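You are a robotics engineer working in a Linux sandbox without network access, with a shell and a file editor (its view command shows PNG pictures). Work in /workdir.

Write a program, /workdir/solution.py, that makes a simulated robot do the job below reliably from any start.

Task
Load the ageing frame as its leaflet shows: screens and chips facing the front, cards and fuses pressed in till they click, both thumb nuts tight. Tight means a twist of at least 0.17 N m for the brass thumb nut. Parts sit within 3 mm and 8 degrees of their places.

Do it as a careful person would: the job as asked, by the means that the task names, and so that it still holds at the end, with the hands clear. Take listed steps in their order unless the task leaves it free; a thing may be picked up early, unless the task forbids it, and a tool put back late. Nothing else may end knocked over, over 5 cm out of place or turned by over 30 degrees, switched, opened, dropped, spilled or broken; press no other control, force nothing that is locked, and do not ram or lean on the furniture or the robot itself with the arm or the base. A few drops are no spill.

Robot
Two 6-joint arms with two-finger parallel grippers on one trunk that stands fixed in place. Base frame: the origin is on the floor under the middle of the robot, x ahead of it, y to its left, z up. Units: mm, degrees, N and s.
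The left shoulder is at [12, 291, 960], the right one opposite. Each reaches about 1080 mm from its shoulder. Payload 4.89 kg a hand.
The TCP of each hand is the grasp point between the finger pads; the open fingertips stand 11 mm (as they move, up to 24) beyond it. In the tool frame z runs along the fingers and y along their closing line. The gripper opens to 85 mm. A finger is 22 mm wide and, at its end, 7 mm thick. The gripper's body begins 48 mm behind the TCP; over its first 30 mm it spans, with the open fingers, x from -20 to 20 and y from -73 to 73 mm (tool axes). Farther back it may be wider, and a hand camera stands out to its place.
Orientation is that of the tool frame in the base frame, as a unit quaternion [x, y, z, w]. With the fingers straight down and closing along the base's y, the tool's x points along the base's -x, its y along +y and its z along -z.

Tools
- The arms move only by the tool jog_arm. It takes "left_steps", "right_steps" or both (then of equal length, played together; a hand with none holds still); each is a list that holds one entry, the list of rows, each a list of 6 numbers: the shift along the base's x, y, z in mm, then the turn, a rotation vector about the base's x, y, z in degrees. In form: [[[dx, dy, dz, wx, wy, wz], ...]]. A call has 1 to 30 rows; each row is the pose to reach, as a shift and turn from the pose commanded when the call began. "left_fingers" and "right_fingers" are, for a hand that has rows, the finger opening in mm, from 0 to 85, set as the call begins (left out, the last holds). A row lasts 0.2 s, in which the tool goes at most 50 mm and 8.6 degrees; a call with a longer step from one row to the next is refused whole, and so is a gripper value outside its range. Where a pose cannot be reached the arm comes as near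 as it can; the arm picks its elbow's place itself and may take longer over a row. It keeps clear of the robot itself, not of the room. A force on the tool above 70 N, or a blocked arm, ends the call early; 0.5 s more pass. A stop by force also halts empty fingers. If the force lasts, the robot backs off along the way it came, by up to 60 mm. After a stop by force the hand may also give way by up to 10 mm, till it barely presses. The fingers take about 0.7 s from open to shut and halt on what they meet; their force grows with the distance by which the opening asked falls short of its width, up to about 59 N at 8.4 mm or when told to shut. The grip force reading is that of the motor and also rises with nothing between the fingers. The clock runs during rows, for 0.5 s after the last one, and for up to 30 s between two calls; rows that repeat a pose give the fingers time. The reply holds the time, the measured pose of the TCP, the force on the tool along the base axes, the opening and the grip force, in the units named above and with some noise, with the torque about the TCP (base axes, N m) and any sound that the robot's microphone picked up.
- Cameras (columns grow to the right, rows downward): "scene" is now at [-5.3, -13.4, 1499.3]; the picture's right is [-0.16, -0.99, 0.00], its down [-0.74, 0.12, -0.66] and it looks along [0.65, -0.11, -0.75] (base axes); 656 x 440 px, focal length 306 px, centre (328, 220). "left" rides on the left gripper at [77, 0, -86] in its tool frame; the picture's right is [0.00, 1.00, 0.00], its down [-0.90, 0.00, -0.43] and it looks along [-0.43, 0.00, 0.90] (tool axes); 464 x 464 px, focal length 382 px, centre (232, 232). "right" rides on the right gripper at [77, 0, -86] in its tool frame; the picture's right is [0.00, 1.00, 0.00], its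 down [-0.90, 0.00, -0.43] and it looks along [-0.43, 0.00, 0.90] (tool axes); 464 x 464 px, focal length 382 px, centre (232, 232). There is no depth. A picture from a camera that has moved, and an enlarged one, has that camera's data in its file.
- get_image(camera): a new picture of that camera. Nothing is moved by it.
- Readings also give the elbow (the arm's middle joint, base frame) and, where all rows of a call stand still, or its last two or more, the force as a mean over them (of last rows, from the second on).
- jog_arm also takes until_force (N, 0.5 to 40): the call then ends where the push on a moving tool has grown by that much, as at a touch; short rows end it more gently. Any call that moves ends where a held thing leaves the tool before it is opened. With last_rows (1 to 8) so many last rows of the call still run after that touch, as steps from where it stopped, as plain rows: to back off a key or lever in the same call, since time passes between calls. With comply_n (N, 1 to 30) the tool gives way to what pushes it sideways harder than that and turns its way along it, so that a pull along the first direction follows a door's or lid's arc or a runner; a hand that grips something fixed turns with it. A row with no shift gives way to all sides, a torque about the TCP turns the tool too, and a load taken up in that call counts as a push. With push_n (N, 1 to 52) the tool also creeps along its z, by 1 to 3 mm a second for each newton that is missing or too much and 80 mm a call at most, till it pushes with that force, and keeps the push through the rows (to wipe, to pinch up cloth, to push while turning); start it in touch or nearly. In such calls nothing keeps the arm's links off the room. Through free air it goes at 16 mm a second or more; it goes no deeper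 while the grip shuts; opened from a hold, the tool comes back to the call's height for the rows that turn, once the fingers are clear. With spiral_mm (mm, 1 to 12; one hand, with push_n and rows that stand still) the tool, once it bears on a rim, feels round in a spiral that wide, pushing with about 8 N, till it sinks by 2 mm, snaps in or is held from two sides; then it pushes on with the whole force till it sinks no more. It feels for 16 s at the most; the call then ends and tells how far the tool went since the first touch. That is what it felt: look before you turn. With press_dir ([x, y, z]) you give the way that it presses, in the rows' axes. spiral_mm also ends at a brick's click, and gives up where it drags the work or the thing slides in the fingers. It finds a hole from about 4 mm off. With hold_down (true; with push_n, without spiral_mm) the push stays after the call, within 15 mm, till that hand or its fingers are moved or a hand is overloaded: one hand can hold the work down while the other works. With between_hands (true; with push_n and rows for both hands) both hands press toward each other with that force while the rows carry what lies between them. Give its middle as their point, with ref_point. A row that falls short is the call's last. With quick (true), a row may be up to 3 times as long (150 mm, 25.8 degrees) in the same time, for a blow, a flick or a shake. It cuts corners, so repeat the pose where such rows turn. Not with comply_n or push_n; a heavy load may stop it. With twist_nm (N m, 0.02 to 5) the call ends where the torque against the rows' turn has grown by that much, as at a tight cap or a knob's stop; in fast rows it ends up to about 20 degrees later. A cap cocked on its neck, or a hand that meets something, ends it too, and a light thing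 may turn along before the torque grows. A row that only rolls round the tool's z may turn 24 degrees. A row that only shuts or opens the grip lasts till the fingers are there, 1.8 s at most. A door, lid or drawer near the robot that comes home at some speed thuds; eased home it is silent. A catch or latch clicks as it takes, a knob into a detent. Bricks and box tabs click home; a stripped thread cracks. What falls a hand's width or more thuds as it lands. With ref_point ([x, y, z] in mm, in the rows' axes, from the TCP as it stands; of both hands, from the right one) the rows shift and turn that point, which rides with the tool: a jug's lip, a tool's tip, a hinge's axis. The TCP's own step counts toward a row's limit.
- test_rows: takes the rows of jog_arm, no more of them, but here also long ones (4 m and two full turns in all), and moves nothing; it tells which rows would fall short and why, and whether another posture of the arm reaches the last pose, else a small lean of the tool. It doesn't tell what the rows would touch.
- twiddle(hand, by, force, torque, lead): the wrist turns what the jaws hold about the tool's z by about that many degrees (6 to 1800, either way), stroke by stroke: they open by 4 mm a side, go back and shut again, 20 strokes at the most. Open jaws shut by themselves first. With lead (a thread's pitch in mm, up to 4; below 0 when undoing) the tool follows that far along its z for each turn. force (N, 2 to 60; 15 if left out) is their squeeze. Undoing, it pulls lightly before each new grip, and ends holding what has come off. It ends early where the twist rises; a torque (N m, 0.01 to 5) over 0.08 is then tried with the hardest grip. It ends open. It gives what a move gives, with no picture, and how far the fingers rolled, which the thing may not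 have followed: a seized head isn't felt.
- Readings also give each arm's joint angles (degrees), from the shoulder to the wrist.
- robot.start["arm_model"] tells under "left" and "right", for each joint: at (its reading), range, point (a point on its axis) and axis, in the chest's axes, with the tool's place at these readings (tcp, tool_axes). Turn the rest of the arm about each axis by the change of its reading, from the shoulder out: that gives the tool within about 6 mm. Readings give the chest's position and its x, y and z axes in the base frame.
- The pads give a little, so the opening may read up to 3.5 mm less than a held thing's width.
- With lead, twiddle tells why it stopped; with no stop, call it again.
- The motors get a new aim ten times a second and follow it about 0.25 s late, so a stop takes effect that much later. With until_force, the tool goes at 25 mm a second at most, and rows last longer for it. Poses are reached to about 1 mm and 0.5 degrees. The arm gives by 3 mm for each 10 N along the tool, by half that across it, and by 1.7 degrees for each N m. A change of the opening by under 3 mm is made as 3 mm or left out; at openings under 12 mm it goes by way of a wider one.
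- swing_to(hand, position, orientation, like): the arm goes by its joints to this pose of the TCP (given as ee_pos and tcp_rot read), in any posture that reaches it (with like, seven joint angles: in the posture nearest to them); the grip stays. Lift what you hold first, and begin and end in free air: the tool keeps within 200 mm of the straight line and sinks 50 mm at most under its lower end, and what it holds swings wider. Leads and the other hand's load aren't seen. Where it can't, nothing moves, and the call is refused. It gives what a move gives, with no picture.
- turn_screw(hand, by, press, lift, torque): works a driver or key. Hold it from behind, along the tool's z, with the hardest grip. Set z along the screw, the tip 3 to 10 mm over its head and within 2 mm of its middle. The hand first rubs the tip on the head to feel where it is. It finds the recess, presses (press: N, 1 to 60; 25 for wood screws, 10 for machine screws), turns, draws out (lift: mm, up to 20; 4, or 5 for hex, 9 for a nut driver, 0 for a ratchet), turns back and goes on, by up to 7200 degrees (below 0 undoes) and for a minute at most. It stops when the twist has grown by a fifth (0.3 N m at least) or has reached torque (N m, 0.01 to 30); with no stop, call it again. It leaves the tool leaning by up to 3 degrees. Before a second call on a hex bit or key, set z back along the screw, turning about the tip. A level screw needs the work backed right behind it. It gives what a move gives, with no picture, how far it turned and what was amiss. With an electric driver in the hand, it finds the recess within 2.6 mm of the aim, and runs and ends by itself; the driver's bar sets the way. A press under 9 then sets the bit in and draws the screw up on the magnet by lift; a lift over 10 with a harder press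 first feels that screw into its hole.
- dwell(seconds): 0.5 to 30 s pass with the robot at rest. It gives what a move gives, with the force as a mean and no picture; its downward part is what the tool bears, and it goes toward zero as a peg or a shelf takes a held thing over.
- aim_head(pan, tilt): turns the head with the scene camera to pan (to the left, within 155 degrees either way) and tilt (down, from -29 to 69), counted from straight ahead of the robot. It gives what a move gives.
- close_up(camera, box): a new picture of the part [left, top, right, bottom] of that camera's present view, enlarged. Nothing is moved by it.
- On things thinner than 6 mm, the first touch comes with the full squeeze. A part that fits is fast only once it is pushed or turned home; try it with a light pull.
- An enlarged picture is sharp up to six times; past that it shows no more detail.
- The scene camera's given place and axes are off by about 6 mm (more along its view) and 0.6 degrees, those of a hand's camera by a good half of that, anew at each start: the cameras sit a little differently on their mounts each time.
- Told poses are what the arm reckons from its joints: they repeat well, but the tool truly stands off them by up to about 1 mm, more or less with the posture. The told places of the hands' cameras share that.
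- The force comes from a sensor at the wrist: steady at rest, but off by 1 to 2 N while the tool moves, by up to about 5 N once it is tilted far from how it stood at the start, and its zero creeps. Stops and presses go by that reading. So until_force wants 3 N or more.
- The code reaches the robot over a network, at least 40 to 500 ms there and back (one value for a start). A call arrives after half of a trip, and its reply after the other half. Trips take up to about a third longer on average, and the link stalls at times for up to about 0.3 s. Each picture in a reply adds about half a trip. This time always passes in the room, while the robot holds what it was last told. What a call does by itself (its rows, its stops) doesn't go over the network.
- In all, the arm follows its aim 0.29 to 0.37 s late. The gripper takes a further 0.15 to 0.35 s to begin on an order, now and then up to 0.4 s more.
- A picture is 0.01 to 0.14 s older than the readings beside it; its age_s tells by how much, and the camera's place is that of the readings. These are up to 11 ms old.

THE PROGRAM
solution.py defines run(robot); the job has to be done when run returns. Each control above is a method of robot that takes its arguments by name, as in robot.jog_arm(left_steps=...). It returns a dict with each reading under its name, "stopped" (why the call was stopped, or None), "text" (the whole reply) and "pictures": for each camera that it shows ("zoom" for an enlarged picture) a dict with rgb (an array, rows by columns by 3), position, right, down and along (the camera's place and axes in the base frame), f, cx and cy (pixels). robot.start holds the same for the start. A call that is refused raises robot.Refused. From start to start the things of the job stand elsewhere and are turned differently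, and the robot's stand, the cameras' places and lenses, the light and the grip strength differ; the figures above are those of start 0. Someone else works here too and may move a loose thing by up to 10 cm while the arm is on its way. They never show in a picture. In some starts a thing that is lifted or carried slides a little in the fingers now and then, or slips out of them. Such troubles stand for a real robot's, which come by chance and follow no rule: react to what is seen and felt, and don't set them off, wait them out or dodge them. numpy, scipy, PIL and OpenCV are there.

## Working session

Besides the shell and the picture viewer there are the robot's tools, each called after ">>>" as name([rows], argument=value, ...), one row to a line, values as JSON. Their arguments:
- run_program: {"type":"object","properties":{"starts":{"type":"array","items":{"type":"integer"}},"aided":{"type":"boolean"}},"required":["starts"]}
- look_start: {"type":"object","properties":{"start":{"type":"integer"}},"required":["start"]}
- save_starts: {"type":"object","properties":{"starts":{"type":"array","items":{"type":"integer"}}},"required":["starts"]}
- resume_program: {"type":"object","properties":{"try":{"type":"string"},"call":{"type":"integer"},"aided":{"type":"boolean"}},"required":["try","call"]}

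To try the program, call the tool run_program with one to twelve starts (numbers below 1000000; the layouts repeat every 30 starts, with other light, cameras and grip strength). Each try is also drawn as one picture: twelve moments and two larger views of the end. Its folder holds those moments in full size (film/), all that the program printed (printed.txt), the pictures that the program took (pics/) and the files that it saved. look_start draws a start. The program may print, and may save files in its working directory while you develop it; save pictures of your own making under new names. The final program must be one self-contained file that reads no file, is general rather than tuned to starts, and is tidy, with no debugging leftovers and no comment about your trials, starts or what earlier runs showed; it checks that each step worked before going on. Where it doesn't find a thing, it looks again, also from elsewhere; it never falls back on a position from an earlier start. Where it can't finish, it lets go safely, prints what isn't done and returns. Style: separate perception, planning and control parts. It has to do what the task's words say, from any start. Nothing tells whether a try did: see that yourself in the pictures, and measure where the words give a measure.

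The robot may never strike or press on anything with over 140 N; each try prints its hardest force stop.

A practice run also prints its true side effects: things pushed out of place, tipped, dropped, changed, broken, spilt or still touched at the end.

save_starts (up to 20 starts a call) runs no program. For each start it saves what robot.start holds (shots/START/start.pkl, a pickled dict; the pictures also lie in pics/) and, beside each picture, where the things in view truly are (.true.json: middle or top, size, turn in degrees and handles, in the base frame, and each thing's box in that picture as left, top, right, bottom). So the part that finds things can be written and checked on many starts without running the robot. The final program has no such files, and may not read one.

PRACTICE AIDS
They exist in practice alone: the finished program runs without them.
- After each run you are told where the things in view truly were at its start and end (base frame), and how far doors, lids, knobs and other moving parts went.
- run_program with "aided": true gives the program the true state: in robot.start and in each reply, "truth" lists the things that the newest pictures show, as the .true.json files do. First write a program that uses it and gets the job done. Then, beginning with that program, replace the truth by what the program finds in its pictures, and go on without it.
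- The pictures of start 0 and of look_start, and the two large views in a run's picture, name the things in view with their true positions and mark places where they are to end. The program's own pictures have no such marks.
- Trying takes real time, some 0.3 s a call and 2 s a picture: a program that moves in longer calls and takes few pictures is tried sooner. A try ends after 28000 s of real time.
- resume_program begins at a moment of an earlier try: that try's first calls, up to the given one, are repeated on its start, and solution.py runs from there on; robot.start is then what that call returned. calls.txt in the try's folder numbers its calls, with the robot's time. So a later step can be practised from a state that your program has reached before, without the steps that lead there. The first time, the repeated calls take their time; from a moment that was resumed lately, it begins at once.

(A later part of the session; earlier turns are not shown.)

>>> run_program(starts=[22,23,24,25,26,27,28,29,1003,2010,5017,4321], aided=false)

```text
start 22: the program ran to its end; ended at 1630 s after 539 calls; force stops 0; side effects: none; picture: runs/038_start22/film.png
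truly, at the start (base frame, mm): brown module cradle middle [758.0, 10.0, 766.0], turned 132.0 degrees; burn-in display middle [387.0, -85.0, 774.0], turned -45.0 degrees; brown module cradle middle [514.0, 33.0, 766.0], turned 144.0 degrees; burn-in display middle [411.0, -61.0, 774.0], turned -45.0 degrees; brown module cradle middle [527.0, 91.0, 766.0], turned -40.0 degrees; burn-in display middle [435.0, -37.0, 774.0], turned -45.0 degrees; brown module cradle middle [605.0, 107.0, 766.0], turned -62.0 degrees; burn-in display middle [460.0, -13.0, 774.0], turned -45.0 degrees; red clamp bar middle [753.0, -66.0, 744.0], turned -40.0 degrees; purple blade fuse middle [692.0, -390.0, 755.0], turned -45.0 degrees; green driver card middle [812.0, -288.0, 766.0], turned -45.0 degrees; purple blade fuse middle [624.0, -392.0, 743.0], turned 91.0 degrees; green driver card middle [836.0, -264.0, 766.0], turned -45.0 degrees; purple blade fuse middle [740.0, -342.0, 755.0], turned -45.0 degrees; green driver card middle [884.0, -216.0, 766.0], turned -45.0 degrees; purple blade fuse middle [764.0, -318.0, 755.0], turned -45.0 degrees
truly, at the end (base frame, mm): brown module cradle middle [586.0, -117.0, 794.0], turned -45.0 degrees; burn-in display middle [683.0, -214.0, 804.0], turned -45.0 degrees; brown module cradle middle [552.0, -151.0, 794.0], turned -45.0 degrees; burn-in display middle [586.0, -117.0, 804.0], turned -45.0 degrees; brown module cradle middle [648.0, -247.0, 794.0], turned -45.0 degrees; burn-in display middle [647.0, -248.0, 804.0], turned -45.0 degrees; brown module cradle middle [682.0, -213.0, 794.0], turned -45.0 degrees; burn-in display middle [552.0, -151.0, 804.0], turned -45.0 degrees; red clamp bar middle [693.0, -106.0, 817.0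], turned -45.0 degrees; purple blade fuse middle [643.0, -111.0, 779.0], turned -45.0 degrees; green driver card middle [671.0, -83.0, 790.0], turned -45.0 degrees; purple blade fuse middle [736.0, -204.0, 779.0], turned 135.0 degrees; green driver card middle [702.0, -114.0, 790.0], turned -45.0 degrees; purple blade fuse middle [674.0, -143.0, 779.0], turned -45.0 degrees; green driver card middle [764.0, -176.0, 790.0], turned -45.0 degrees; purple blade fuse middle [705.0, -173.0, 779.0], turned -45.0 degrees
The frame is loaded.

start 23: the program ran to its end; ended at 1505 s after 542 calls; force stops 0; side effects: none; picture: runs/038_start23/film.png
truly, at the start (base frame, mm): brown module cradle middle [469.0, 67.0, 766.0], turned 136.0 degrees; burn-in display middle [387.0, -85.0, 774.0], turned -45.0 degrees; brown module cradle middle [635.0, 129.0, 766.0], turned -41.0 degrees; burn-in display middle [411.0, -61.0, 774.0], turned -45.0 degrees; brown module cradle middle [543.0, 103.0, 766.0], turned 155.0 degrees; burn-in display middle [435.0, -37.0, 774.0], turned -45.0 degrees; brown module cradle middle [635.0, 230.0, 766.0], turned 99.0 degrees; burn-in display middle [460.0, -13.0, 774.0], turned -45.0 degrees; red clamp bar middle [852.0, -74.0, 744.0], turned -42.0 degrees; purple blade fuse middle [677.0, -400.0, 747.0], turned 130.0 degrees; green driver card middle [812.0, -288.0, 766.0], turned -45.0 degrees; purple blade fuse middle [716.0, -366.0, 755.0], turned -45.0 degrees; green driver card middle [836.0, -264.0, 766.0], turned -45.0 degrees; purple blade fuse middle [740.0, -342.0, 755.0], turned -45.0 degrees; green driver card middle [884.0, -216.0, 766.0], turned -45.0 degrees; purple blade fuse middle [764.0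, -318.0, 755.0], turned -45.0 degrees
truly, at the end (base frame, mm): brown module cradle middle [648.0, -246.0, 794.0], turned -45.0 degrees; burn-in display middle [683.0, -213.0, 804.0], turned -45.0 degrees; brown module cradle middle [586.0, -116.0, 794.0], turned -45.0 degrees; burn-in display middle [586.0, -117.0, 804.0], turned -45.0 degrees; brown module cradle middle [552.0, -151.0, 794.0], turned -45.0 degrees; burn-in display middle [648.0, -247.0, 804.0], turned -45.0 degrees; brown module cradle middle [682.0, -213.0, 794.0], turned -45.0 degrees; burn-in display middle [552.0, -151.0, 804.0], turned -45.0 degrees; red clamp bar middle [694.0, -105.0, 817.0], turned -45.0 degrees; purple blade fuse middle [736.0, -205.0, 779.0], turned 135.0 degrees; green driver card middle [733.0, -145.0, 790.0], turned -45.0 degrees; purple blade fuse middle [643.0, -111.0, 780.0], turned -45.0 degrees; green driver card middle [702.0, -114.0, 790.0], turned -45.0 degrees; purple blade fuse middle [674.0, -143.0, 779.0], turned -45.0 degrees; green driver card middle [671.0, -83.0, 790.0], turned -45.0 degrees; purple blade fuse middle [705.0, -174.0, 779.0], turned -45.0 degrees
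The frame is loaded.

start 24: the program ran to its end; ended at 1480 s after 574 calls; force stops 0; side effects: none; picture: runs/038_start24/film.png
truly, at the start (base frame, mm): brown module cradle middle [500.0, 8.0, 766.0], turned -33.0 degrees; burn-in display middle [387.0, -85.0, 774.0], turned -45.0 degrees; brown module cradle middle [537.0, 72.0, 766.0], turned -46.0 degrees; burn-in display middle [411.0, -61.0, 774.0], turned -45.0 degrees; brown module cradle middle [502.0, -203.0, 766.0], turned -51.0 degrees; burn-in display middle [435.0, -37.0, 774.0], turned -45.0 degrees; brown module cradle middle [624.0, 248.0, 766.0], turned 44.0 degrees; burn-in display middle [460.0, -13.0, 774.0], turned -45.0 degrees; red clamp bar middle [658.0, 24.0, 744.0], turned 137.0 degrees; purple blade fuse middle [692.0, -390.0, 755.0], turned -45.0 degrees; green driver card middle [812.0, -288.0, 766.0], turned -45.0 degrees; purple blade fuse middle [716.0, -366.0, 755.0], turned -45.0 degrees; green driver card middle [836.0, -264.0, 766.0], turned -45.0 degrees; purple blade fuse middle [740.0, -342.0, 755.0], turned -45.0 degrees; green driver card middle [884.0, -216.0, 766.0], turned -45.0 degrees; purple blade fuse middle [764.0, -318.0, 755.0], turned -45.0 degrees
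truly, at the end (base frame, mm): brown module cradle middle [552.0, -151.0, 794.0], turned -45.0 degrees; burn-in display middle [682.0, -213.0, 804.0], turned -45.0 degrees; brown module cradle middle [648.0, -247.0, 794.0], turned -45.0 degrees; burn-in display middle [586.0, -117.0, 804.0], turned -45.0 degrees; brown module cradle middle [586.0, -117.0, 794.0], turned -45.0 degrees; burn-in display middle [649.0, -247.0, 804.0], turned -45.0 degrees; brown module cradle middle [682.0, -213.0, 794.0], turned -45.0 degrees; burn-in display middle [552.0, -151.0, 804.0], turned -45.0 degrees; red clamp bar middle [694.0, -105.0, 817.0], turned 135.0 degrees; purple blade fuse middle [643.0, -111.0, 779.0], turned -45.0 degrees; green driver card middle [733.0, -145.0, 790.0], turned -45.0 degrees; purple blade fuse middle [674.0, -142.0, 779.0], turned -45.0 degrees; green driver card middle [702.0, -114.0, 790.0], turned -45.0 degrees; purple blade fuse middle [705.0, -173.0, 779.0], turned -45.0 degrees; green driver card middle [671.0, -83.0, 790.0], turned -45.0 degrees; purple blade fuse middle [736.0, -205.0, 779.0], turned -45.0 degrees
fuse 4: it slipped out of the fingers
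The frame is loaded.

start 25: the program ran to its end; ended at 1520 s after 532 calls; force stops 0; side effects: none; picture: runs/038_start25/film.png
truly, at the start (base frame, mm): brown module cradle middle [436.0, 91.0, 766.0], turned -129.0 degrees; burn-in display middle [458.0, -14.0, 774.0], turned -45.0 degrees; brown module cradle middle [581.0, 108.0, 766.0], turned -64.0 degrees; burn-in display middle [482.0, 10.0, 774.0], turned -45.0 degrees; brown module cradle middle [621.0, 188.0, 766.0], turned -61.0 degrees; burn-in display middle [506.0, 34.0, 774.0], turned -45.0 degrees; brown module cradle middle [690.0, 204.0, 766.0], turned -45.0 degrees; burn-in display middle [530.0, 58.0, 774.0], turned -45.0 degrees; red clamp bar middle [838.0, 31.0, 744.0], turned -45.0 degrees; purple blade fuse middle [763.0, -319.0, 755.0], turned -45.0 degrees; green driver card middle [883.0, -217.0, 766.0], turned -45.0 degrees; purple blade fuse middle [889.0, -311.0, 743.0], turned 138.0 degrees; green driver card middle [907.0, -193.0, 766.0], turned -45.0 degrees; purple blade fuse middle [811.0, -271.0, 755.0], turned -45.0 degrees; green driver card middle [955.0, -145.0, 766.0], turned -45.0 degrees; purple blade fuse middle [835.0, -247.0, 755.0], turned -45.0 degrees
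truly, at the end (base frame, mm): brown module cradle middle [623.0, -80.0, 794.0], turned -45.0 degrees; burn-in display middle [753.0, -143.0, 804.0], turned -45.0 degrees; brown module cradle middle [657.0, -46.0, 794.0], turned -45.0 degrees; burn-in display middle [657.0, -46.0, 804.0], turned -45.0 degrees; brown module cradle middle [719.0, -176.0, 794.0], turned -45.0 degrees; burn-in display middle [719.0, -176.0, 804.0], turned -45.0 degrees; brown module cradle middle [753.0, -142.0, 794.0], turned -45.0 degrees; burn-in display middle [623.0, -80.0, 804.0], turned -45.0 degrees; red clamp bar middle [765.0, -35.0, 817.0], turned -45.0 degrees; purple blade fuse middle [714.0, -41.0, 779.0], turned -45.0 degrees; green driver card middle [742.0, -12.0, 790.0], turned -45.0 degrees; purple blade fuse middle [807.0, -134.0, 779.0], turned 135.0 degrees; green driver card middle [773.0, -43.0, 790.0], turned -45.0 degrees; purple blade fuse middle [745.0, -72.0, 780.0], turned -45.0 degrees; green driver card middle [804.0, -74.0, 790.0], turned -45.0 degrees; purple blade fuse middle [776.0, -103.0, 779.0], turned -45.0 degrees
The frame is loaded.

start 26: the program ran to its end; ended at 2037 s after 670 calls; force stops 0; side effects: none; picture: runs/038_start26/film.png
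truly, at the start (base frame, mm): brown module cradle middle [549.0, 50.0, 766.0], turned -62.0 degrees; burn-in display middle [458.0, -85.0, 774.0], turned -45.0 degrees; brown module cradle middle [595.0, 91.0, 766.0], turned -49.0 degrees; burn-in display middle [482.0, -61.0, 774.0], turned -45.0 degrees; brown module cradle middle [635.0, 126.0, 766.0], turned -42.0 degrees; burn-in display middle [506.0, -37.0, 774.0], turned -45.0 degrees; brown module cradle middle [684.0, 169.0, 766.0], turned -57.0 degrees; burn-in display middle [530.0, -13.0, 774.0], turned -45.0 degrees; red clamp bar middle [814.0, -69.0, 744.0], turned -45.0 degrees; purple blade fuse middle [830.0, -400.0, 743.0], turned 43.0 degrees; green driver card middle [883.0, -288.0, 766.0], turned -45.0 degrees; purple blade fuse middle [787.0, -366.0, 755.0], turned -45.0 degrees; green driver card middle [907.0, -264.0, 766.0], turned -45.0 degrees; purple blade fuse middle [811.0, -342.0, 755.0], turned -45.0 degrees; green driver card middle [955.0, -216.0, 766.0], turned -45.0 degrees; purple blade fuse middle [835.0, -317.0, 755.0], turned -45.0 degrees
truly, at the end (base frame, mm): brown module cradle middle [623.0, -150.0, 794.0], turned -45.0 degrees; burn-in display middle [753.0, -213.0, 804.0], turned -45.0 degrees; brown module cradle middle [657.0, -116.0, 794.0], turned -45.0 degrees; burn-in display middle [657.0, -117.0, 804.0], turned -45.0 degrees; brown module cradle middle [753.0, -213.0, 794.0], turned -45.0 degrees; burn-in display middle [719.0, -247.0, 804.0], turned -45.0 degrees; brown module cradle middle [719.0, -246.0, 794.0], turned -45.0 degrees; burn-in display middle [623.0, -151.0, 804.0], turned -45.0 degrees; red clamp bar middle [765.0, -105.0, 817.0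], turned -45.0 degrees; purple blade fuse middle [807.0, -205.0, 779.0], turned 135.0 degrees; green driver card middle [742.0, -83.0, 790.0], turned -45.0 degrees; purple blade fuse middle [714.0, -111.0, 779.0], turned -45.0 degrees; green driver card middle [773.0, -114.0, 790.0], turned -45.0 degrees; purple blade fuse middle [745.0, -142.0, 779.0], turned -45.0 degrees; green driver card middle [804.0, -145.0, 790.0], turned -45.0 degrees; purple blade fuse middle [776.0, -173.0, 779.0], turned -45.0 degrees
clamp bar: the grip doesn't suit
clamp bar: the grip doesn't suit
clamp bar: the grip doesn't suit
clamp bar: the grip doesn't suit
clamp bar: the grip doesn't suit
clamp bar: the grip doesn't suit
clamp bar: the grip doesn't suit
clamp bar: the grip doesn't suit
clamp bar: the grip doesn't suit
clamp bar: the grip doesn't suit
The frame is loaded.

start 27: the program ran to its end; ended at 1029 s after 465 calls; force stops 0; side effects: none; picture: runs/038_start27/film.png
truly, at the start (base frame, mm): brown module cradle middle [402.0, -22.0, 766.0], turned -47.0 degrees; burn-in display middle [317.0, -156.0, 774.0], turned -45.0 degrees; brown module cradle middle [464.0, -7.0, 766.0], turned -44.0 degrees; burn-in display middle [341.0, -132.0, 774.0], turned -45.0 degrees; brown module cradle middle [494.0, 35.0, 766.0], turned -51.0 degrees; burn-in display middle [365.0, -107.0, 774.0], turned -45.0 degrees; brown module cradle middle [542.0, 83.0, 766.0], turned -37.0 degrees; burn-in display middle [389.0, -83.0, 774.0], turned -45.0 degrees; red clamp bar middle [664.0, -132.0, 744.0], turned -43.0 degrees; purple blade fuse middle [621.0, -460.0, 755.0], turned -45.0 degrees; green driver card middle [742.0, -359.0, 766.0], turned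 -45.0 degrees; purple blade fuse middle [572.0, -417.0, 743.0], turned 94.0 degrees; green driver card middle [766.0, -335.0, 766.0], turned -45.0 degrees; purple blade fuse middle [670.0, -412.0, 755.0], turned -45.0 degrees; green driver card middle [814.0, -287.0, 766.0], turned -45.0 degrees; purple blade fuse middle [694.0, -388.0, 755.0], turned -45.0 degrees
truly, at the end (base frame, mm): brown module cradle middle [402.0, -22.0, 766.0], turned -47.0 degrees; burn-in display middle [317.0, -156.0, 774.0], turned -45.0 degrees; brown module cradle middle [464.0, -7.0, 766.0], turned -44.0 degrees; burn-in display middle [341.0, -132.0, 774.0], turned -45.0 degrees; brown module cradle middle [494.0, 35.0, 766.0], turned -51.0 degrees; burn-in display middle [365.0, -107.0, 774.0], turned -45.0 degrees; brown module cradle middle [542.0, 83.0, 766.0], turned -37.0 degrees; burn-in display middle [389.0, -83.0, 774.0], turned -45.0 degrees; red clamp bar middle [664.0, -132.0, 744.0], turned -43.0 degrees; purple blade fuse middle [572.0, -182.0, 779.0], turned -45.0 degrees; green driver card middle [631.0, -185.0, 790.0], turned -45.0 degrees; purple blade fuse middle [665.0, -275.0, 779.0], turned 135.0 degrees; green driver card middle [663.0, -216.0, 790.0], turned -45.0 degrees; purple blade fuse middle [603.0, -213.0, 779.0], turned -45.0 degrees; green driver card middle [600.0, -154.0, 790.0], turned -45.0 degrees; purple blade fuse middle [634.0, -244.0, 779.0], turned -45.0 degrees
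Stopped: no part for clamp bar was found within reach
Not done: clamp bar, thumb nut 1, thumb nut 2, cradle 1, cradle 2, cradle 3, cradle 4, display 1, display 2, display 3, display 4

start 28: the program ran to its end; ended at 1338 s after 526 calls; force stops 0; side effects: none; picture: runs/038_start28/film.png
truly, at the start (base frame, mm): brown module cradle middle [464.0, -54.0, 766.0], turned -177.0 degrees; burn-in display middle [317.0, -156.0, 774.0], turned -45.0 degrees; brown module cradle middle [426.0, -289.0, 766.0], turned -26.0 degrees; burn-in display middle [341.0, -132.0, 774.0], turned -45.0 degrees; brown module cradle middle [502.0, 41.0, 766.0], turned -49.0 degrees; burn-in display middle [365.0, -107.0, 774.0], turned -45.0 degrees; brown module cradle middle [551.0, 127.0, 766.0], turned -47.0 degrees; burn-in display middle [389.0, -83.0, 774.0], turned -45.0 degrees; red clamp bar middle [698.0, -123.0, 744.0], turned -41.0 degrees; purple blade fuse middle [621.0, -460.0, 755.0], turned -45.0 degrees; green driver card middle [742.0, -359.0, 766.0], turned -45.0 degrees; purple blade fuse middle [645.0, -436.0, 755.0], turned -45.0 degrees; green driver card middle [766.0, -335.0, 766.0], turned -45.0 degrees; purple blade fuse middle [670.0, -412.0, 755.0], turned -45.0 degrees; green driver card middle [814.0, -287.0, 766.0], turned -45.0 degrees; purple blade fuse middle [694.0, -388.0, 755.0], turned -45.0 degrees
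truly, at the end (base frame, mm): brown module cradle middle [481.0, -221.0, 794.0], turned -45.0 degrees; burn-in display middle [516.0, -188.0, 804.0], turned -45.0 degrees; brown module cradle middle [611.0, -283.0, 794.0], turned -45.0 degrees; burn-in display middle [612.0, -284.0, 804.0], turned -45.0 degrees; brown module cradle middle [515.0, -187.0, 794.0], turned -45.0 degrees; burn-in display middle [579.0, -318.0, 804.0], turned -45.0 degrees; brown module cradle middle [578.0, -317.0, 794.0], turned -45.0 degrees; burn-in display middle [481.0, -222.0, 804.0], turned -45.0 degrees; red clamp bar middle [623.0, -176.0, 817.0], turned -45.0 degrees; purple blade fuse middle [572.0, -182.0, 779.0], turned -45.0 degrees; green driver card middle [600.0, -154.0, 790.0], turned -45.0 degrees; purple blade fuse middle [603.0, -213.0, 779.0], turned -45.0 degrees; green driver card middle [631.0, -185.0, 790.0], turned -45.0 degrees; purple blade fuse middle [634.0, -244.0, 779.0], turned -45.0 degrees; green driver card middle [663.0, -216.0, 790.0], turned -45.0 degrees; purple blade fuse middle [666.0, -275.0, 779.0], turned -45.0 degrees
thumb nut 2: it slipped out of the fingers
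The frame is loaded.

start 29: the program ran to its end; ended at 1546 s after 594 calls; force stops 0; side effects: none; picture: runs/038_start29/film.png
truly, at the start (base frame, mm): brown module cradle middle [448.0, -60.0, 766.0], turned -36.0 degrees; burn-in display middle [352.0, -191.0, 774.0], turned -45.0 degrees; brown module cradle middle [494.0, 1.0, 766.0], turned -45.0 degrees; burn-in display middle [376.0, -167.0, 774.0], turned -45.0 degrees; brown module cradle middle [721.0, -92.0, 766.0], turned 136.0 degrees; burn-in display middle [400.0, -143.0, 774.0], turned -45.0 degrees; brown module cradle middle [562.0, 50.0, 766.0], turned -39.0 degrees; burn-in display middle [424.0, -119.0, 774.0], turned -45.0 degrees; red clamp bar middle [715.0, -157.0, 744.0], turned -47.0 degrees; purple blade fuse middle [632.0, -508.0, 745.0], turned 88.0 degrees; green driver card middle [777.0, -394.0, 766.0], turned -45.0 degrees; purple blade fuse middle [595.0, -500.0, 743.0], turned -134.0 degrees; green driver card middle [801.0, -370.0, 766.0], turned -45.0 degrees; purple blade fuse middle [705.0, -448.0, 755.0], turned -45.0 degrees; green driver card middle [849.0, -322.0, 766.0], turned -45.0 degrees; purple blade fuse middle [729.0, -424.0, 755.0], turned -45.0 degrees
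truly, at the end (base frame, mm): brown module cradle middle [516.0, -257.0, 794.0], turned -45.0 degrees; burn-in display middle [647.0, -320.0, 804.0], turned -45.0 degrees; brown module cradle middle [550.0, -223.0, 794.0], turned -45.0 degrees; burn-in display middle [551.0, -224.0, 804.0], turned -45.0 degrees; brown module cradle middle [613.0, -353.0, 794.0], turned -45.0 degrees; burn-in display middle [614.0, -353.0, 804.0], turned -45.0 degrees; brown module cradle middle [646.0, -319.0, 794.0], turned -45.0 degrees; burn-in display middle [516.0, -258.0, 804.0], turned -45.0 degrees; red clamp bar middle [658.0, -212.0, 817.0], turned -45.0 degrees; purple blade fuse middle [670.0, -280.0, 779.0], turned 135.0 degrees; green driver card middle [698.0, -251.0, 790.0], turned -45.0 degrees; purple blade fuse middle [701.0, -311.0, 779.0], turned 135.0 degrees; green driver card middle [636.0, -189.0, 790.0], turned -45.0 degrees; green driver card middle [729.0, -282.0, 790.0], turned -45.0 degrees; purple blade fuse middle [639.0, -249.0, 779.0], turned -45.0 degrees; green driver card middle [667.0, -220.0, 790.0], turned -45.0 degrees
The frame is loaded.

start 1003: the program ran to its end; ended at 1510 s after 546 calls; force stops 0; side effects: none; picture: runs/038_start1003/film.png
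truly, at the start (base frame, mm): brown module cradle middle [547.0, 47.0, 766.0], turned -37.0 degrees; burn-in display middle [458.0, -85.0, 774.0], turned -45.0 degrees; brown module cradle middle [617.0, 111.0, 766.0], turned -76.0 degrees; burn-in display middle [482.0, -61.0, 774.0], turned -45.0 degrees; brown module cradle middle [801.0, 250.0, 766.0], turned -131.0 degrees; burn-in display middle [506.0, -37.0, 774.0], turned -45.0 degrees; brown module cradle middle [704.0, 242.0, 766.0], turned 58.0 degrees; burn-in display middle [530.0, -13.0, 774.0], turned -45.0 degrees; red clamp bar middle [825.0, -72.0, 744.0], turned -50.0 degrees; purple blade fuse middle [767.0, -370.0, 747.0], turned 133.0 degrees; green driver card middle [883.0, -288.0, 766.0], turned -45.0 degrees; purple blade fuse middle [787.0, -366.0, 755.0], turned -45.0 degrees; green driver card middle [907.0, -264.0, 766.0], turned -45.0 degrees; purple blade fuse middle [811.0, -342.0, 755.0], turned -45.0 degrees; green driver card middle [955.0, -216.0, 766.0], turned -45.0 degrees; purple blade fuse middle [835.0, -318.0, 755.0], turned -45.0 degrees
truly, at the end (base frame, mm): brown module cradle middle [719.0, -247.0, 794.0], turned -45.0 degrees; burn-in display middle [753.0, -214.0, 804.0], turned -45.0 degrees; brown module cradle middle [753.0, -213.0, 794.0], turned -45.0 degrees; burn-in display middle [656.0, -118.0, 804.0], turned -45.0 degrees; brown module cradle middle [623.0, -151.0, 794.0], turned -45.0 degrees; burn-in display middle [719.0, -247.0, 804.0], turned -45.0 degrees; brown module cradle middle [656.0, -117.0, 794.0], turned -45.0 degrees; burn-in display middle [623.0, -151.0, 804.0], turned -45.0 degrees; red clamp bar middle [764.0, -105.0, 817.0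], turned -45.0 degrees; purple blade fuse middle [807.0, -205.0, 779.0], turned 135.0 degrees; green driver card middle [742.0, -83.0, 790.0], turned -45.0 degrees; purple blade fuse middle [714.0, -111.0, 779.0], turned -45.0 degrees; green driver card middle [773.0, -114.0, 790.0], turned -45.0 degrees; purple blade fuse middle [745.0, -143.0, 779.0], turned -45.0 degrees; green driver card middle [804.0, -145.0, 790.0], turned -45.0 degrees; purple blade fuse middle [776.0, -174.0, 779.0], turned -45.0 degrees
The frame is loaded.

start 2010: the program ran to its end; ended at 1620 s after 624 calls; force stops 0; side effects: none; picture: runs/038_start2010/film.png
truly, at the start (base frame, mm): brown module cradle middle [517.0, -243.0, 766.0], turned 160.0 degrees; burn-in display middle [423.0, -120.0, 774.0], turned -45.0 degrees; brown module cradle middle [563.0, 57.0, 766.0], turned -47.0 degrees; burn-in display middle [447.0, -96.0, 774.0], turned -45.0 degrees; brown module cradle middle [671.0, 185.0, 766.0], turned 90.0 degrees; burn-in display middle [471.0, -72.0, 774.0], turned -45.0 degrees; brown module cradle middle [643.0, 98.0, 766.0], turned -47.0 degrees; burn-in display middle [495.0, -48.0, 774.0], turned -45.0 degrees; red clamp bar middle [767.0, -87.0, 744.0], turned -46.0 degrees; purple blade fuse middle [693.0, -394.0, 743.0], turned 154.0 degrees; green driver card middle [848.0, -323.0, 766.0], turned -45.0 degrees; purple blade fuse middle [779.0, -467.0, 743.0], turned -172.0 degrees; green driver card middle [872.0, -299.0, 766.0], turned -45.0 degrees; purple blade fuse middle [757.0, -383.0, 747.0], turned -42.0 degrees; green driver card middle [920.0, -251.0, 766.0], turned -45.0 degrees; purple blade fuse middle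 [800.0, -353.0, 755.0], turned -45.0 degrees
truly, at the end (base frame, mm): brown module cradle middle [587.0, -186.0, 794.0], turned -45.0 degrees; burn-in display middle [718.0, -248.0, 804.0], turned -45.0 degrees; brown module cradle middle [684.0, -282.0, 794.0], turned -45.0 degrees; burn-in display middle [622.0, -152.0, 804.0], turned -45.0 degrees; brown module cradle middle [717.0, -248.0, 794.0], turned -45.0 degrees; burn-in display middle [684.0, -283.0, 804.0], turned -45.0 degrees; brown module cradle middle [621.0, -152.0, 794.0], turned -45.0 degrees; burn-in display middle [588.0, -186.0, 804.0], turned -45.0 degrees; red clamp bar middle [729.0, -140.0, 817.0], turned -45.0 degrees; purple blade fuse middle [741.0, -209.0, 779.0], turned 135.0 degrees; green driver card middle [800.0, -212.0, 790.0], turned -45.0 degrees; purple blade fuse middle [709.0, -178.0, 779.0], turned 135.0 degrees; green driver card middle [769.0, -180.0, 790.0], turned -45.0 degrees; purple blade fuse middle [771.0, -240.0, 779.0], turned 135.0 degrees; green driver card middle [737.0, -149.0, 790.0], turned -45.0 degrees; purple blade fuse middle [678.0, -147.0, 779.0], turned -45.0 degrees
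The frame is loaded.

start 5017: the program ran to its end; ended at 1707 s after 656 calls; force stops 0; side effects: none; picture: runs/038_start5017/film.png
truly, at the start (base frame, mm): brown module cradle middle [490.0, 26.0, 766.0], turned -44.0 degrees; burn-in display middle [387.0, -85.0, 774.0], turned -45.0 degrees; brown module cradle middle [513.0, 70.0, 766.0], turned -44.0 degrees; burn-in display middle [411.0, -61.0, 774.0], turned -45.0 degrees; brown module cradle middle [557.0, 116.0, 766.0], turned -60.0 degrees; burn-in display middle [435.0, -37.0, 774.0], turned -45.0 degrees; brown module cradle middle [621.0, 196.0, 766.0], turned 19.0 degrees; burn-in display middle [460.0, -13.0, 774.0], turned -45.0 degrees; red clamp bar middle [758.0, -19.0, 744.0], turned -41.0 degrees; purple blade fuse middle [738.0, -421.0, 743.0], turned 74.0 degrees; green driver card middle [812.0, -288.0, 766.0], turned -45.0 degrees; purple blade fuse middle [617.0, -379.0, 743.0], turned 92.0 degrees; green driver card middle [836.0, -264.0, 766.0], turned -45.0 degrees; purple blade fuse middle [740.0, -342.0, 755.0], turned -45.0 degrees; green driver card middle [884.0, -216.0, 766.0], turned -45.0 degrees; purple blade fuse middle [764.0, -318.0, 755.0], turned -45.0 degrees
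truly, at the end (base frame, mm): brown module cradle middle [552.0, -151.0, 794.0], turned -45.0 degrees; burn-in display middle [683.0, -213.0, 804.0], turned -45.0 degrees; brown module cradle middle [586.0, -117.0, 794.0], turned -45.0 degrees; burn-in display middle [586.0, -117.0, 804.0], turned -45.0 degrees; brown module cradle middle [648.0, -247.0, 794.0], turned -45.0 degrees; burn-in display middle [649.0, -247.0, 804.0], turned -45.0 degrees; brown module cradle middle [682.0, -213.0, 794.0], turned -45.0 degrees; burn-in display middle [552.0, -151.0, 804.0], turned -45.0 degrees; red clamp bar middle [694.0, -105.0, 817.0], turned -45.0 degrees; purple blade fuse middle [705.0, -174.0, 779.0], turned 135.0 degrees; green driver card middle [671.0, -83.0, 790.0], turned -45.0 degrees; purple blade fuse middle [736.0, -205.0, 779.0], turned 135.0 degrees; green driver card middle [764.0, -176.0, 790.0], turned -45.0 degrees; purple blade fuse middle [643.0, -111.0, 779.0], turned -45.0 degrees; green driver card middle [702.0, -114.0, 790.0], turned -45.0 degrees; purple blade fuse middle [674.0, -142.0, 779.0], turned -45.0 degrees
The frame is loaded.

start 4321: the program ran to its end; ended at 1592 s after 614 calls; force stops 0; side effects: none; picture: runs/038_start4321/film.png
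truly, at the start (base frame, mm): brown module cradle middle [606.0, 68.0, 766.0], turned -33.0 degrees; burn-in display middle [458.0, -85.0, 774.0], turned -45.0 degrees; brown module cradle middle [706.0, 232.0, 766.0], turned 130.0 degrees; burn-in display middle [482.0, -61.0, 774.0], turned -45.0 degrees; brown module cradle middle [649.0, 107.0, 766.0], turned -47.0 degrees; burn-in display middle [506.0, -37.0, 774.0], turned -45.0 degrees; brown module cradle middle [714.0, 103.0, 766.0], turned -47.0 degrees; burn-in display middle [530.0, -13.0, 774.0], turned -45.0 degrees; red clamp bar middle [811.0, -60.0, 744.0], turned -46.0 degrees; purple blade fuse middle [763.0, -390.0, 755.0], turned -45.0 degrees; green driver card middle [883.0, -288.0, 766.0], turned -45.0 degrees; purple blade fuse middle [815.0, -365.0, 745.0], turned -118.0 degrees; green driver card middle [907.0, -264.0, 766.0], turned -45.0 degrees; purple blade fuse middle [811.0, -342.0, 755.0], turned -45.0 degrees; green driver card middle [955.0, -216.0, 766.0], turned -45.0 degrees; purple blade fuse middle [835.0, -318.0, 755.0], turned -45.0 degrees
truly, at the end (base frame, mm): brown module cradle middle [753.0, -213.0, 794.0], turned -45.0 degrees; burn-in display middle [753.0, -213.0, 804.0], turned -45.0 degrees; brown module cradle middle [719.0, -247.0, 794.0], turned -45.0 degrees; burn-in display middle [657.0, -117.0, 804.0], turned -45.0 degrees; brown module cradle middle [656.0, -117.0, 794.0], turned -45.0 degrees; burn-in display middle [624.0, -151.0, 804.0], turned -45.0 degrees; brown module cradle middle [623.0, -151.0, 794.0], turned -45.0 degrees; burn-in display middle [719.0, -247.0, 804.0], turned -45.0 degrees; red clamp bar middle [764.0, -105.0,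 817.0], turned -45.0 degrees; purple blade fuse middle [714.0, -111.0, 779.0], turned -45.0 degrees; green driver card middle [773.0, -114.0, 790.0], turned -45.0 degrees; purple blade fuse middle [807.0, -205.0, 779.0], turned 135.0 degrees; green driver card middle [742.0, -83.0, 790.0], turned -45.0 degrees; purple blade fuse middle [745.0, -142.0, 779.0], turned -45.0 degrees; green driver card middle [804.0, -145.0, 790.0], turned -45.0 degrees; purple blade fuse middle [776.0, -173.0, 779.0], turned -45.0 degrees
thumb nut 2: it slipped out of the fingers
display 3: it slipped out of the fingers
The frame is loaded.
```

```bash
cd /workdir
ls runs/038_start27; tail -25 runs/038_start27/calls.txt | cut -c1-160; cat src/52_grips.py | grep -v "#dev"
```

```text
calls.txt
film
film.png
pics
printed.txt
solution.py
441 985.9 s close_up
442 986.3 s close_up
443 986.7 s close_up
444 987.1 s close_up
445 991.4 s jog_arm
446 991.7 s close_up
447 992.1 s close_up
448 992.5 s close_up
449 992.9 s close_up
450 996.6 s jog_arm
451 996.9 s close_up
452 997.4 s close_up
453 997.8 s close_up
454 998.2 s close_up
455 1002.5 s jog_arm
456 1002.7 s close_up
457 1003.1 s close_up
458 1003.5 s close_up
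459 1003.9 s close_up
460 1008.8 s jog_arm
461 1009.1 s close_up
462 1009.5 s close_up
463 1009.9 s close_up
464 1010.4 s close_up
465 1028.9 s jog_arm
class Grip:
    """A way to hold a part: pose is the tool's pose in the part's frame.

    The fingers close on point, along the part's y when spin is 0, and reach past it by bite. A lean
    above 0 raises the camera's side; aside moves the pads toward the camera. play is the room at each pad
    before the fingers close. With by_touch, the fingertips feel for the surface that the part lies on.
    With sideways, the part's x counts as its up.
    """

    def __init__(self, point, spin, lean, bite, width, play=5.0, cost=0.0, aside=0.0, by_touch=False, sideways=False):
        self.pose = (shift(*point) @ turn(Y * 90 * sideways) @ turn(Z * spin) @ turn(Y * lean) @ FINGERS_DOWN
                     @ shift(aside, 0, bite - tip_reach(width)))
        self.width, self.opening, self.cost, self.by_touch = width, width + 2 * play, cost, by_touch
        self.least_width = max(width / 2, width - 3)


class Pinch:
    """A grip that is made up for a part in a tight spot."""

    by_touch = True

    def __init__(self, pose, width, opening, cost):
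        self.pose, self.width, self.opening, self.cost = pose, width, opening, cost
        self.least_width = min(width / 2, 3.0)

    def resembles(self, other):
        return length(step_between(self.pose, other.pose) * (1, 1, 1, 0.2, 0.2, 0.2)) < 4


def either_way(*angles):
    return [sign * angle for angle in angles for sign in (1, -1)]


FACES, EDGES = (0, 180), (90, -90)
LEANS = [0] + either_way(10, 20, 28, 35, 42)
SLANTS = either_way(33, 39, 45, 52, 60, 75, 90, 105, 120, 135)


def flat_grips(point, width, depth, leans, play, cost, sideways=False):
    """Grips by the edges of a part that lies on a face: the fingertips reach down to depth below a point in it.

    At a lean of 90 the tool stands square on the face; otherwise a corner of each pad holds the part.
    Below 62 the same grip can then hold the part upright.
    """
    grips = []
    for spin, lean in itertools.product(EDGES, leans):
        under = -depth * np.sign(spin) * np.sign(lean)
        aside = 0.0 if abs(lean) == 90 else -11.0 * np.sign(lean) * np.sign(90 - abs(lean))
        grips.append(Grip(point + under * Y, spin, lean, 0, width, play, cost, aside, True, sideways))
    return grips


def all_round(point, spins, bite, width, play, cost, sideways=False):
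    """Grips on a point from every side."""
    return [Grip(point, spin, lean, bite, width, play, cost, sideways=sideways)
            for spin in spins for lean in range(-165, 181, 15)]


def card_grips(width):
    return ([Grip((0, 0, 39), spin, lean, 8, 8, 4.5) for spin in FACES for lean in LEANS]
            + [Grip((0, 0, 28), spin, lean, 9, width, 4, 3.0) for spin in EDGES for lean in LEANS])


def fallen_card_grips(width):
    return (flat_grips((0, 0, 39), width, 2.9, SLANTS, 3.5, 2.0) + all_round((0, 0, 39), EDGES, 5, width, 3.5, 1.5)
            + all_round((0, 0, 16), EDGES, 7, width, 3.5, 4.0) + all_round((0, 0, 39), FACES, 4, 8, 4.5, 1.0)
            + flat_grips((0, 0, 22), 44, 0.5, SLANTS[4:], 3.5, 5.0, True)
            + all_round((0, 0, 22), EDGES, 7, 44, 3.5, 4.0, True))


GRIPS = {
    PATTERN_CARD: card_grips(52.0),
    DRIVER_CARD: card_grips(34.0),
    FUSE: ([Grip((0, 0, 14), spin, lean, 4.5 - abs(lean) / 9, 5, 4) for spin in FACES for lean in LEANS[:5]]
           + [Grip((0, 0, 14), spin, lean, 4.5 - abs(lean) / 9, 19, 3, 1.0) for spin in EDGES for lean in LEANS[:7]]
           + flat_grips((0, 0, 14.5), 19, 1.8, (-35, -40), 3, 0.0)
           + flat_grips((0, 0, 13), 19, 1.8, (90, -90), 3, 0.0)
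           + flat_grips((0, 0, 13), 19, 1.8, (-50, -60, 60, -75, 75, 105, -105, 120, -120, 135), 3, 0.5)),
    BAR: [Grip((x, 0, 1), spin, 0, 0, 16, 5, abs(x) / 20) for spin in FACES for x in (0, 30, -30, 60, -60)],
    NUT: [Grip((0, 0, 4.5), spin, 0, 0, 23, 5) for spin in range(0, 360, 30)],
    CRADLE: ([Grip((x, 0, 9), spin, lean, 6.5 - abs(lean) / 6, 20, 4, abs(x) / 20)
              for spin in FACES for x in (0, -25) for lean in LEANS[:7]]
             + [Grip((40, -6.25, 42), spin, lean, 8, 14, 4, 4.0) for spin in EDGES for lean in LEANS[:7]]
             + [Grip((40, -6.25, 42), spin, lean, 8, 7.5, 5, 6.0) for spin in FACES for lean in LEANS[:7]]),
    DISPLAY: [Grip((2, 0, 38), spin, lean, 8, 2.3, 5.5, spin / 60) for spin in FACES for lean in LEANS[:7]],
}

# Further grips for parts that have fallen over.
FALLEN_GRIPS = {
    PATTERN_CARD: fallen_card_grips(52.0),
    DRIVER_CARD: fallen_card_grips(34.0),
    FUSE: [Grip((0, 0, 13), spin, lean, 1.5, 5, 4, 2.0)
           for spin in FACES for lean in either_way(45, 65, 90, 135) + [180]],
    BAR: [Grip((x, 0, 4), spin, lean, 5, 8, 5, abs(x) / 20, sideways=True)
          for spin in EDGES for lean in either_way(90) for x in (0, 50, -50)],
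    NUT: [Grip((0, 0, 9), spin, lean, 0.5 if lean % 90 else 4, 23, 4, 2.0)
          for spin in range(0, 360, 30) for lean in either_way(45, 90, 135) + [180]],
    CRADLE: (flat_grips((40, -6.25, 40), 14, 3.1, SLANTS, 4, 3.0) + all_round((40, -6.25, 42), EDGES, 6, 14, 4, 3.0)
             + all_round((-8, 0, 8), FACES, 4, 20, 4, 3.0) + all_round((-8, 0, 8), EDGES, 5, 16, 4, 3.0, True)),
    DISPLAY: (flat_grips((0, 0, 46), 65.6, 0.75, SLANTS[:12], 3, 5.0)
              + flat_grips((0, 0, 8), 65.6, 0.75, either_way(110, 130, 150), 3, 5.0)
              + flat_grips((-8, 0, 24.25), 48.5, 0.75, either_way(60, 120, 140), 3.5, 4.0, True)
              + flat_grips((20, 0, 24.25), 48.5, 0.75, SLANTS[:12], 3.5, 3.0, True)
              + flat_grips((4, 0, 24.25), 48.5, 0.75, SLANTS[12:], 3.5, 3.0, True)
              + all_round((14, 0, 24.25), EDGES, 6, 48.5, 3.5, 2.0, True)
              + all_round((8, 0, 30), FACES, 4, 2.3, 5.5, 1.0)),
}


def squeeze(points):
    """How the pads would close on a part, given as a point for each mm, from between the fingertips in the tool's axes.

    Gives the risk that it escapes, the middle and the width of what they hold, and the opening that it needs; or None.
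    """
    held, rims, passed = (points[(abs(points[:, 0]) < 11 - rim) & (points[:, 2] < -rim)]
                          for rim in (1.8, 0, -1.5))
    if len(held) < 65:
        return None
    low, high = held[:, 1].min(), held[:, 1].max()
    first, second = held[held[:, 1] < low + 0.6][:, ::2], held[held[:, 1] > high - 0.6][:, ::2]
    skew = KDTree(first).query(second)[0].min() / max(high - low, 1.0)
    middle, width = (low + high) / 2, np.ptp(rims[:, 1])
    wedge, opening = (width - (high - low)) / 1.8, 2 * (np.abs(passed[:, 1] - middle).max() + 2.5)
    if skew > 0.5 or wedge > 1.0 or high - low < 1.5 or opening > WIDE_OPEN:
        return None
    risk = 10 * skew + 4 * wedge + 4 / np.sqrt(min(len(first), len(second))) + 3 * max(1 - len(held) / 2300, 0)
    return risk, middle, width, opening


def pinch_attitudes(thing):
    """Attitudes of the tool in which the pads meet a part's faces squarely. A fuse is small enough to take any."""
    if thing.kind is FUSE:
        return [turn(Z * yaw) @ turn(Y * lean) @ turn(X * roll) @ FINGERS_DOWN
                for yaw, lean, roll in itertools.product(range(0, 180, 10), (0, 25, -25, 42, -42), (0, 12, -12))]
    return [turn(Z * np.degrees(np.arctan2(-x, y))) @ turn(X * np.degrees(np.arcsin(z))) @ turn(Y * lean) @ FINGERS_DOWN
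            for x, y, z in thing.pose[:3, :3].T if abs(z) < 0.6 for lean in range(-50, 51, 10)]


def is_near(solid, thing):
    """Whether a solid may be in the way of fingers that take a part."""
    return clearance([solid], thing.solids(), 45.0) < 45.0


def pinches(thing, obstacles):
    """Grips on a part for which the fingers have room: the safest for each attitude of the tool."""
    firm, limp = ([GLASS], [PULL_TAB, FLEX_TAIL]) if thing.kind is DISPLAY else (thing.kind.bulk, [])
    body = carry(thing.pose, np.concatenate([lattice(solid) for solid in firm]))
    near = [solid for solid in obstacles if is_near(solid, thing)] + carried(thing.pose, limp)
    found = []
    for attitude in pinch_attitudes(thing):
        points, holds = carry(inverse(attitude), body), []
        for aside in np.arange(points[:, 0].min() - 6, points[:, 0].max() + 6, thing.kind.span / 12):
            strip = points[abs(points[:, 0] - aside) < 12.5]
            strip = strip[strip[:, 2] < strip[:, 2].min() + 16]
            for depth in strip[:, 2].min() + np.arange(2.5, 14, 0.75):
                tips = carry(attitude, box((aside - 11, aside + 11), [strip[:, 1].mean()], [depth]))
                hold = tips[:, 2].min() > body[:, 2].min() - 1.5 and squeeze(strip - (aside, 0, depth))
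                if hold:
                    risk, middle, width, opening = hold
                    holds.append((risk + (180 - tilt_of(attitude)) / 25,
                                  attitude @ shift(aside, middle, depth - tip_reach(width)), width, opening))
        for risk, tool, width, opening in sorted(holds, key=lambda hold: hold[0]):
            fingers = finger_solids(width) + finger_solids(opening)
            if all(clearance(carried(raised(tool, rise), fingers), near, 2.0) > 0.3 + rise for rise in (0.9, 0.0)):
                found += [Pinch(inverse(thing.pose) @ tool @ turn(Z * spin), width, opening, risk) for spin in FACES]
                break
    fresh = [pinch for pinch in found if not any(pinch.resembles(other) for other in thing.failed)]
    return sorted(fresh, key=lambda pinch: pinch.cost)[:60]


def hover_pose(tool, distance=55.0):
    """Pose short of a grip, from which the hand's camera has the part in its middle."""
    return tool @ shift(z=-distance)


def viewpoint(chain, camera_seat, point, yaw, lean, distance):
    """Pose of a tool whose camera looks at a point from a distance. It leans toward the arm's shoulder."""
    outward = np.radians(chain.bearing(point))
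    attitude = turn(np.array([np.sin(outward), -np.cos(outward), 0]) * lean) @ turn(Z * yaw) @ FINGERS_DOWN
    return shift(*point) @ attitude @ shift(*-carry(camera_seat, Z * distance))


def over(tool, height):
    """Pose from which the open fingers come down on a grip: above it, in the plane of the pads."""
    upward = Z - tool[:3, 1] * tool[2, 1]
    return shift(*upward * height / length(upward)) @ tool
```

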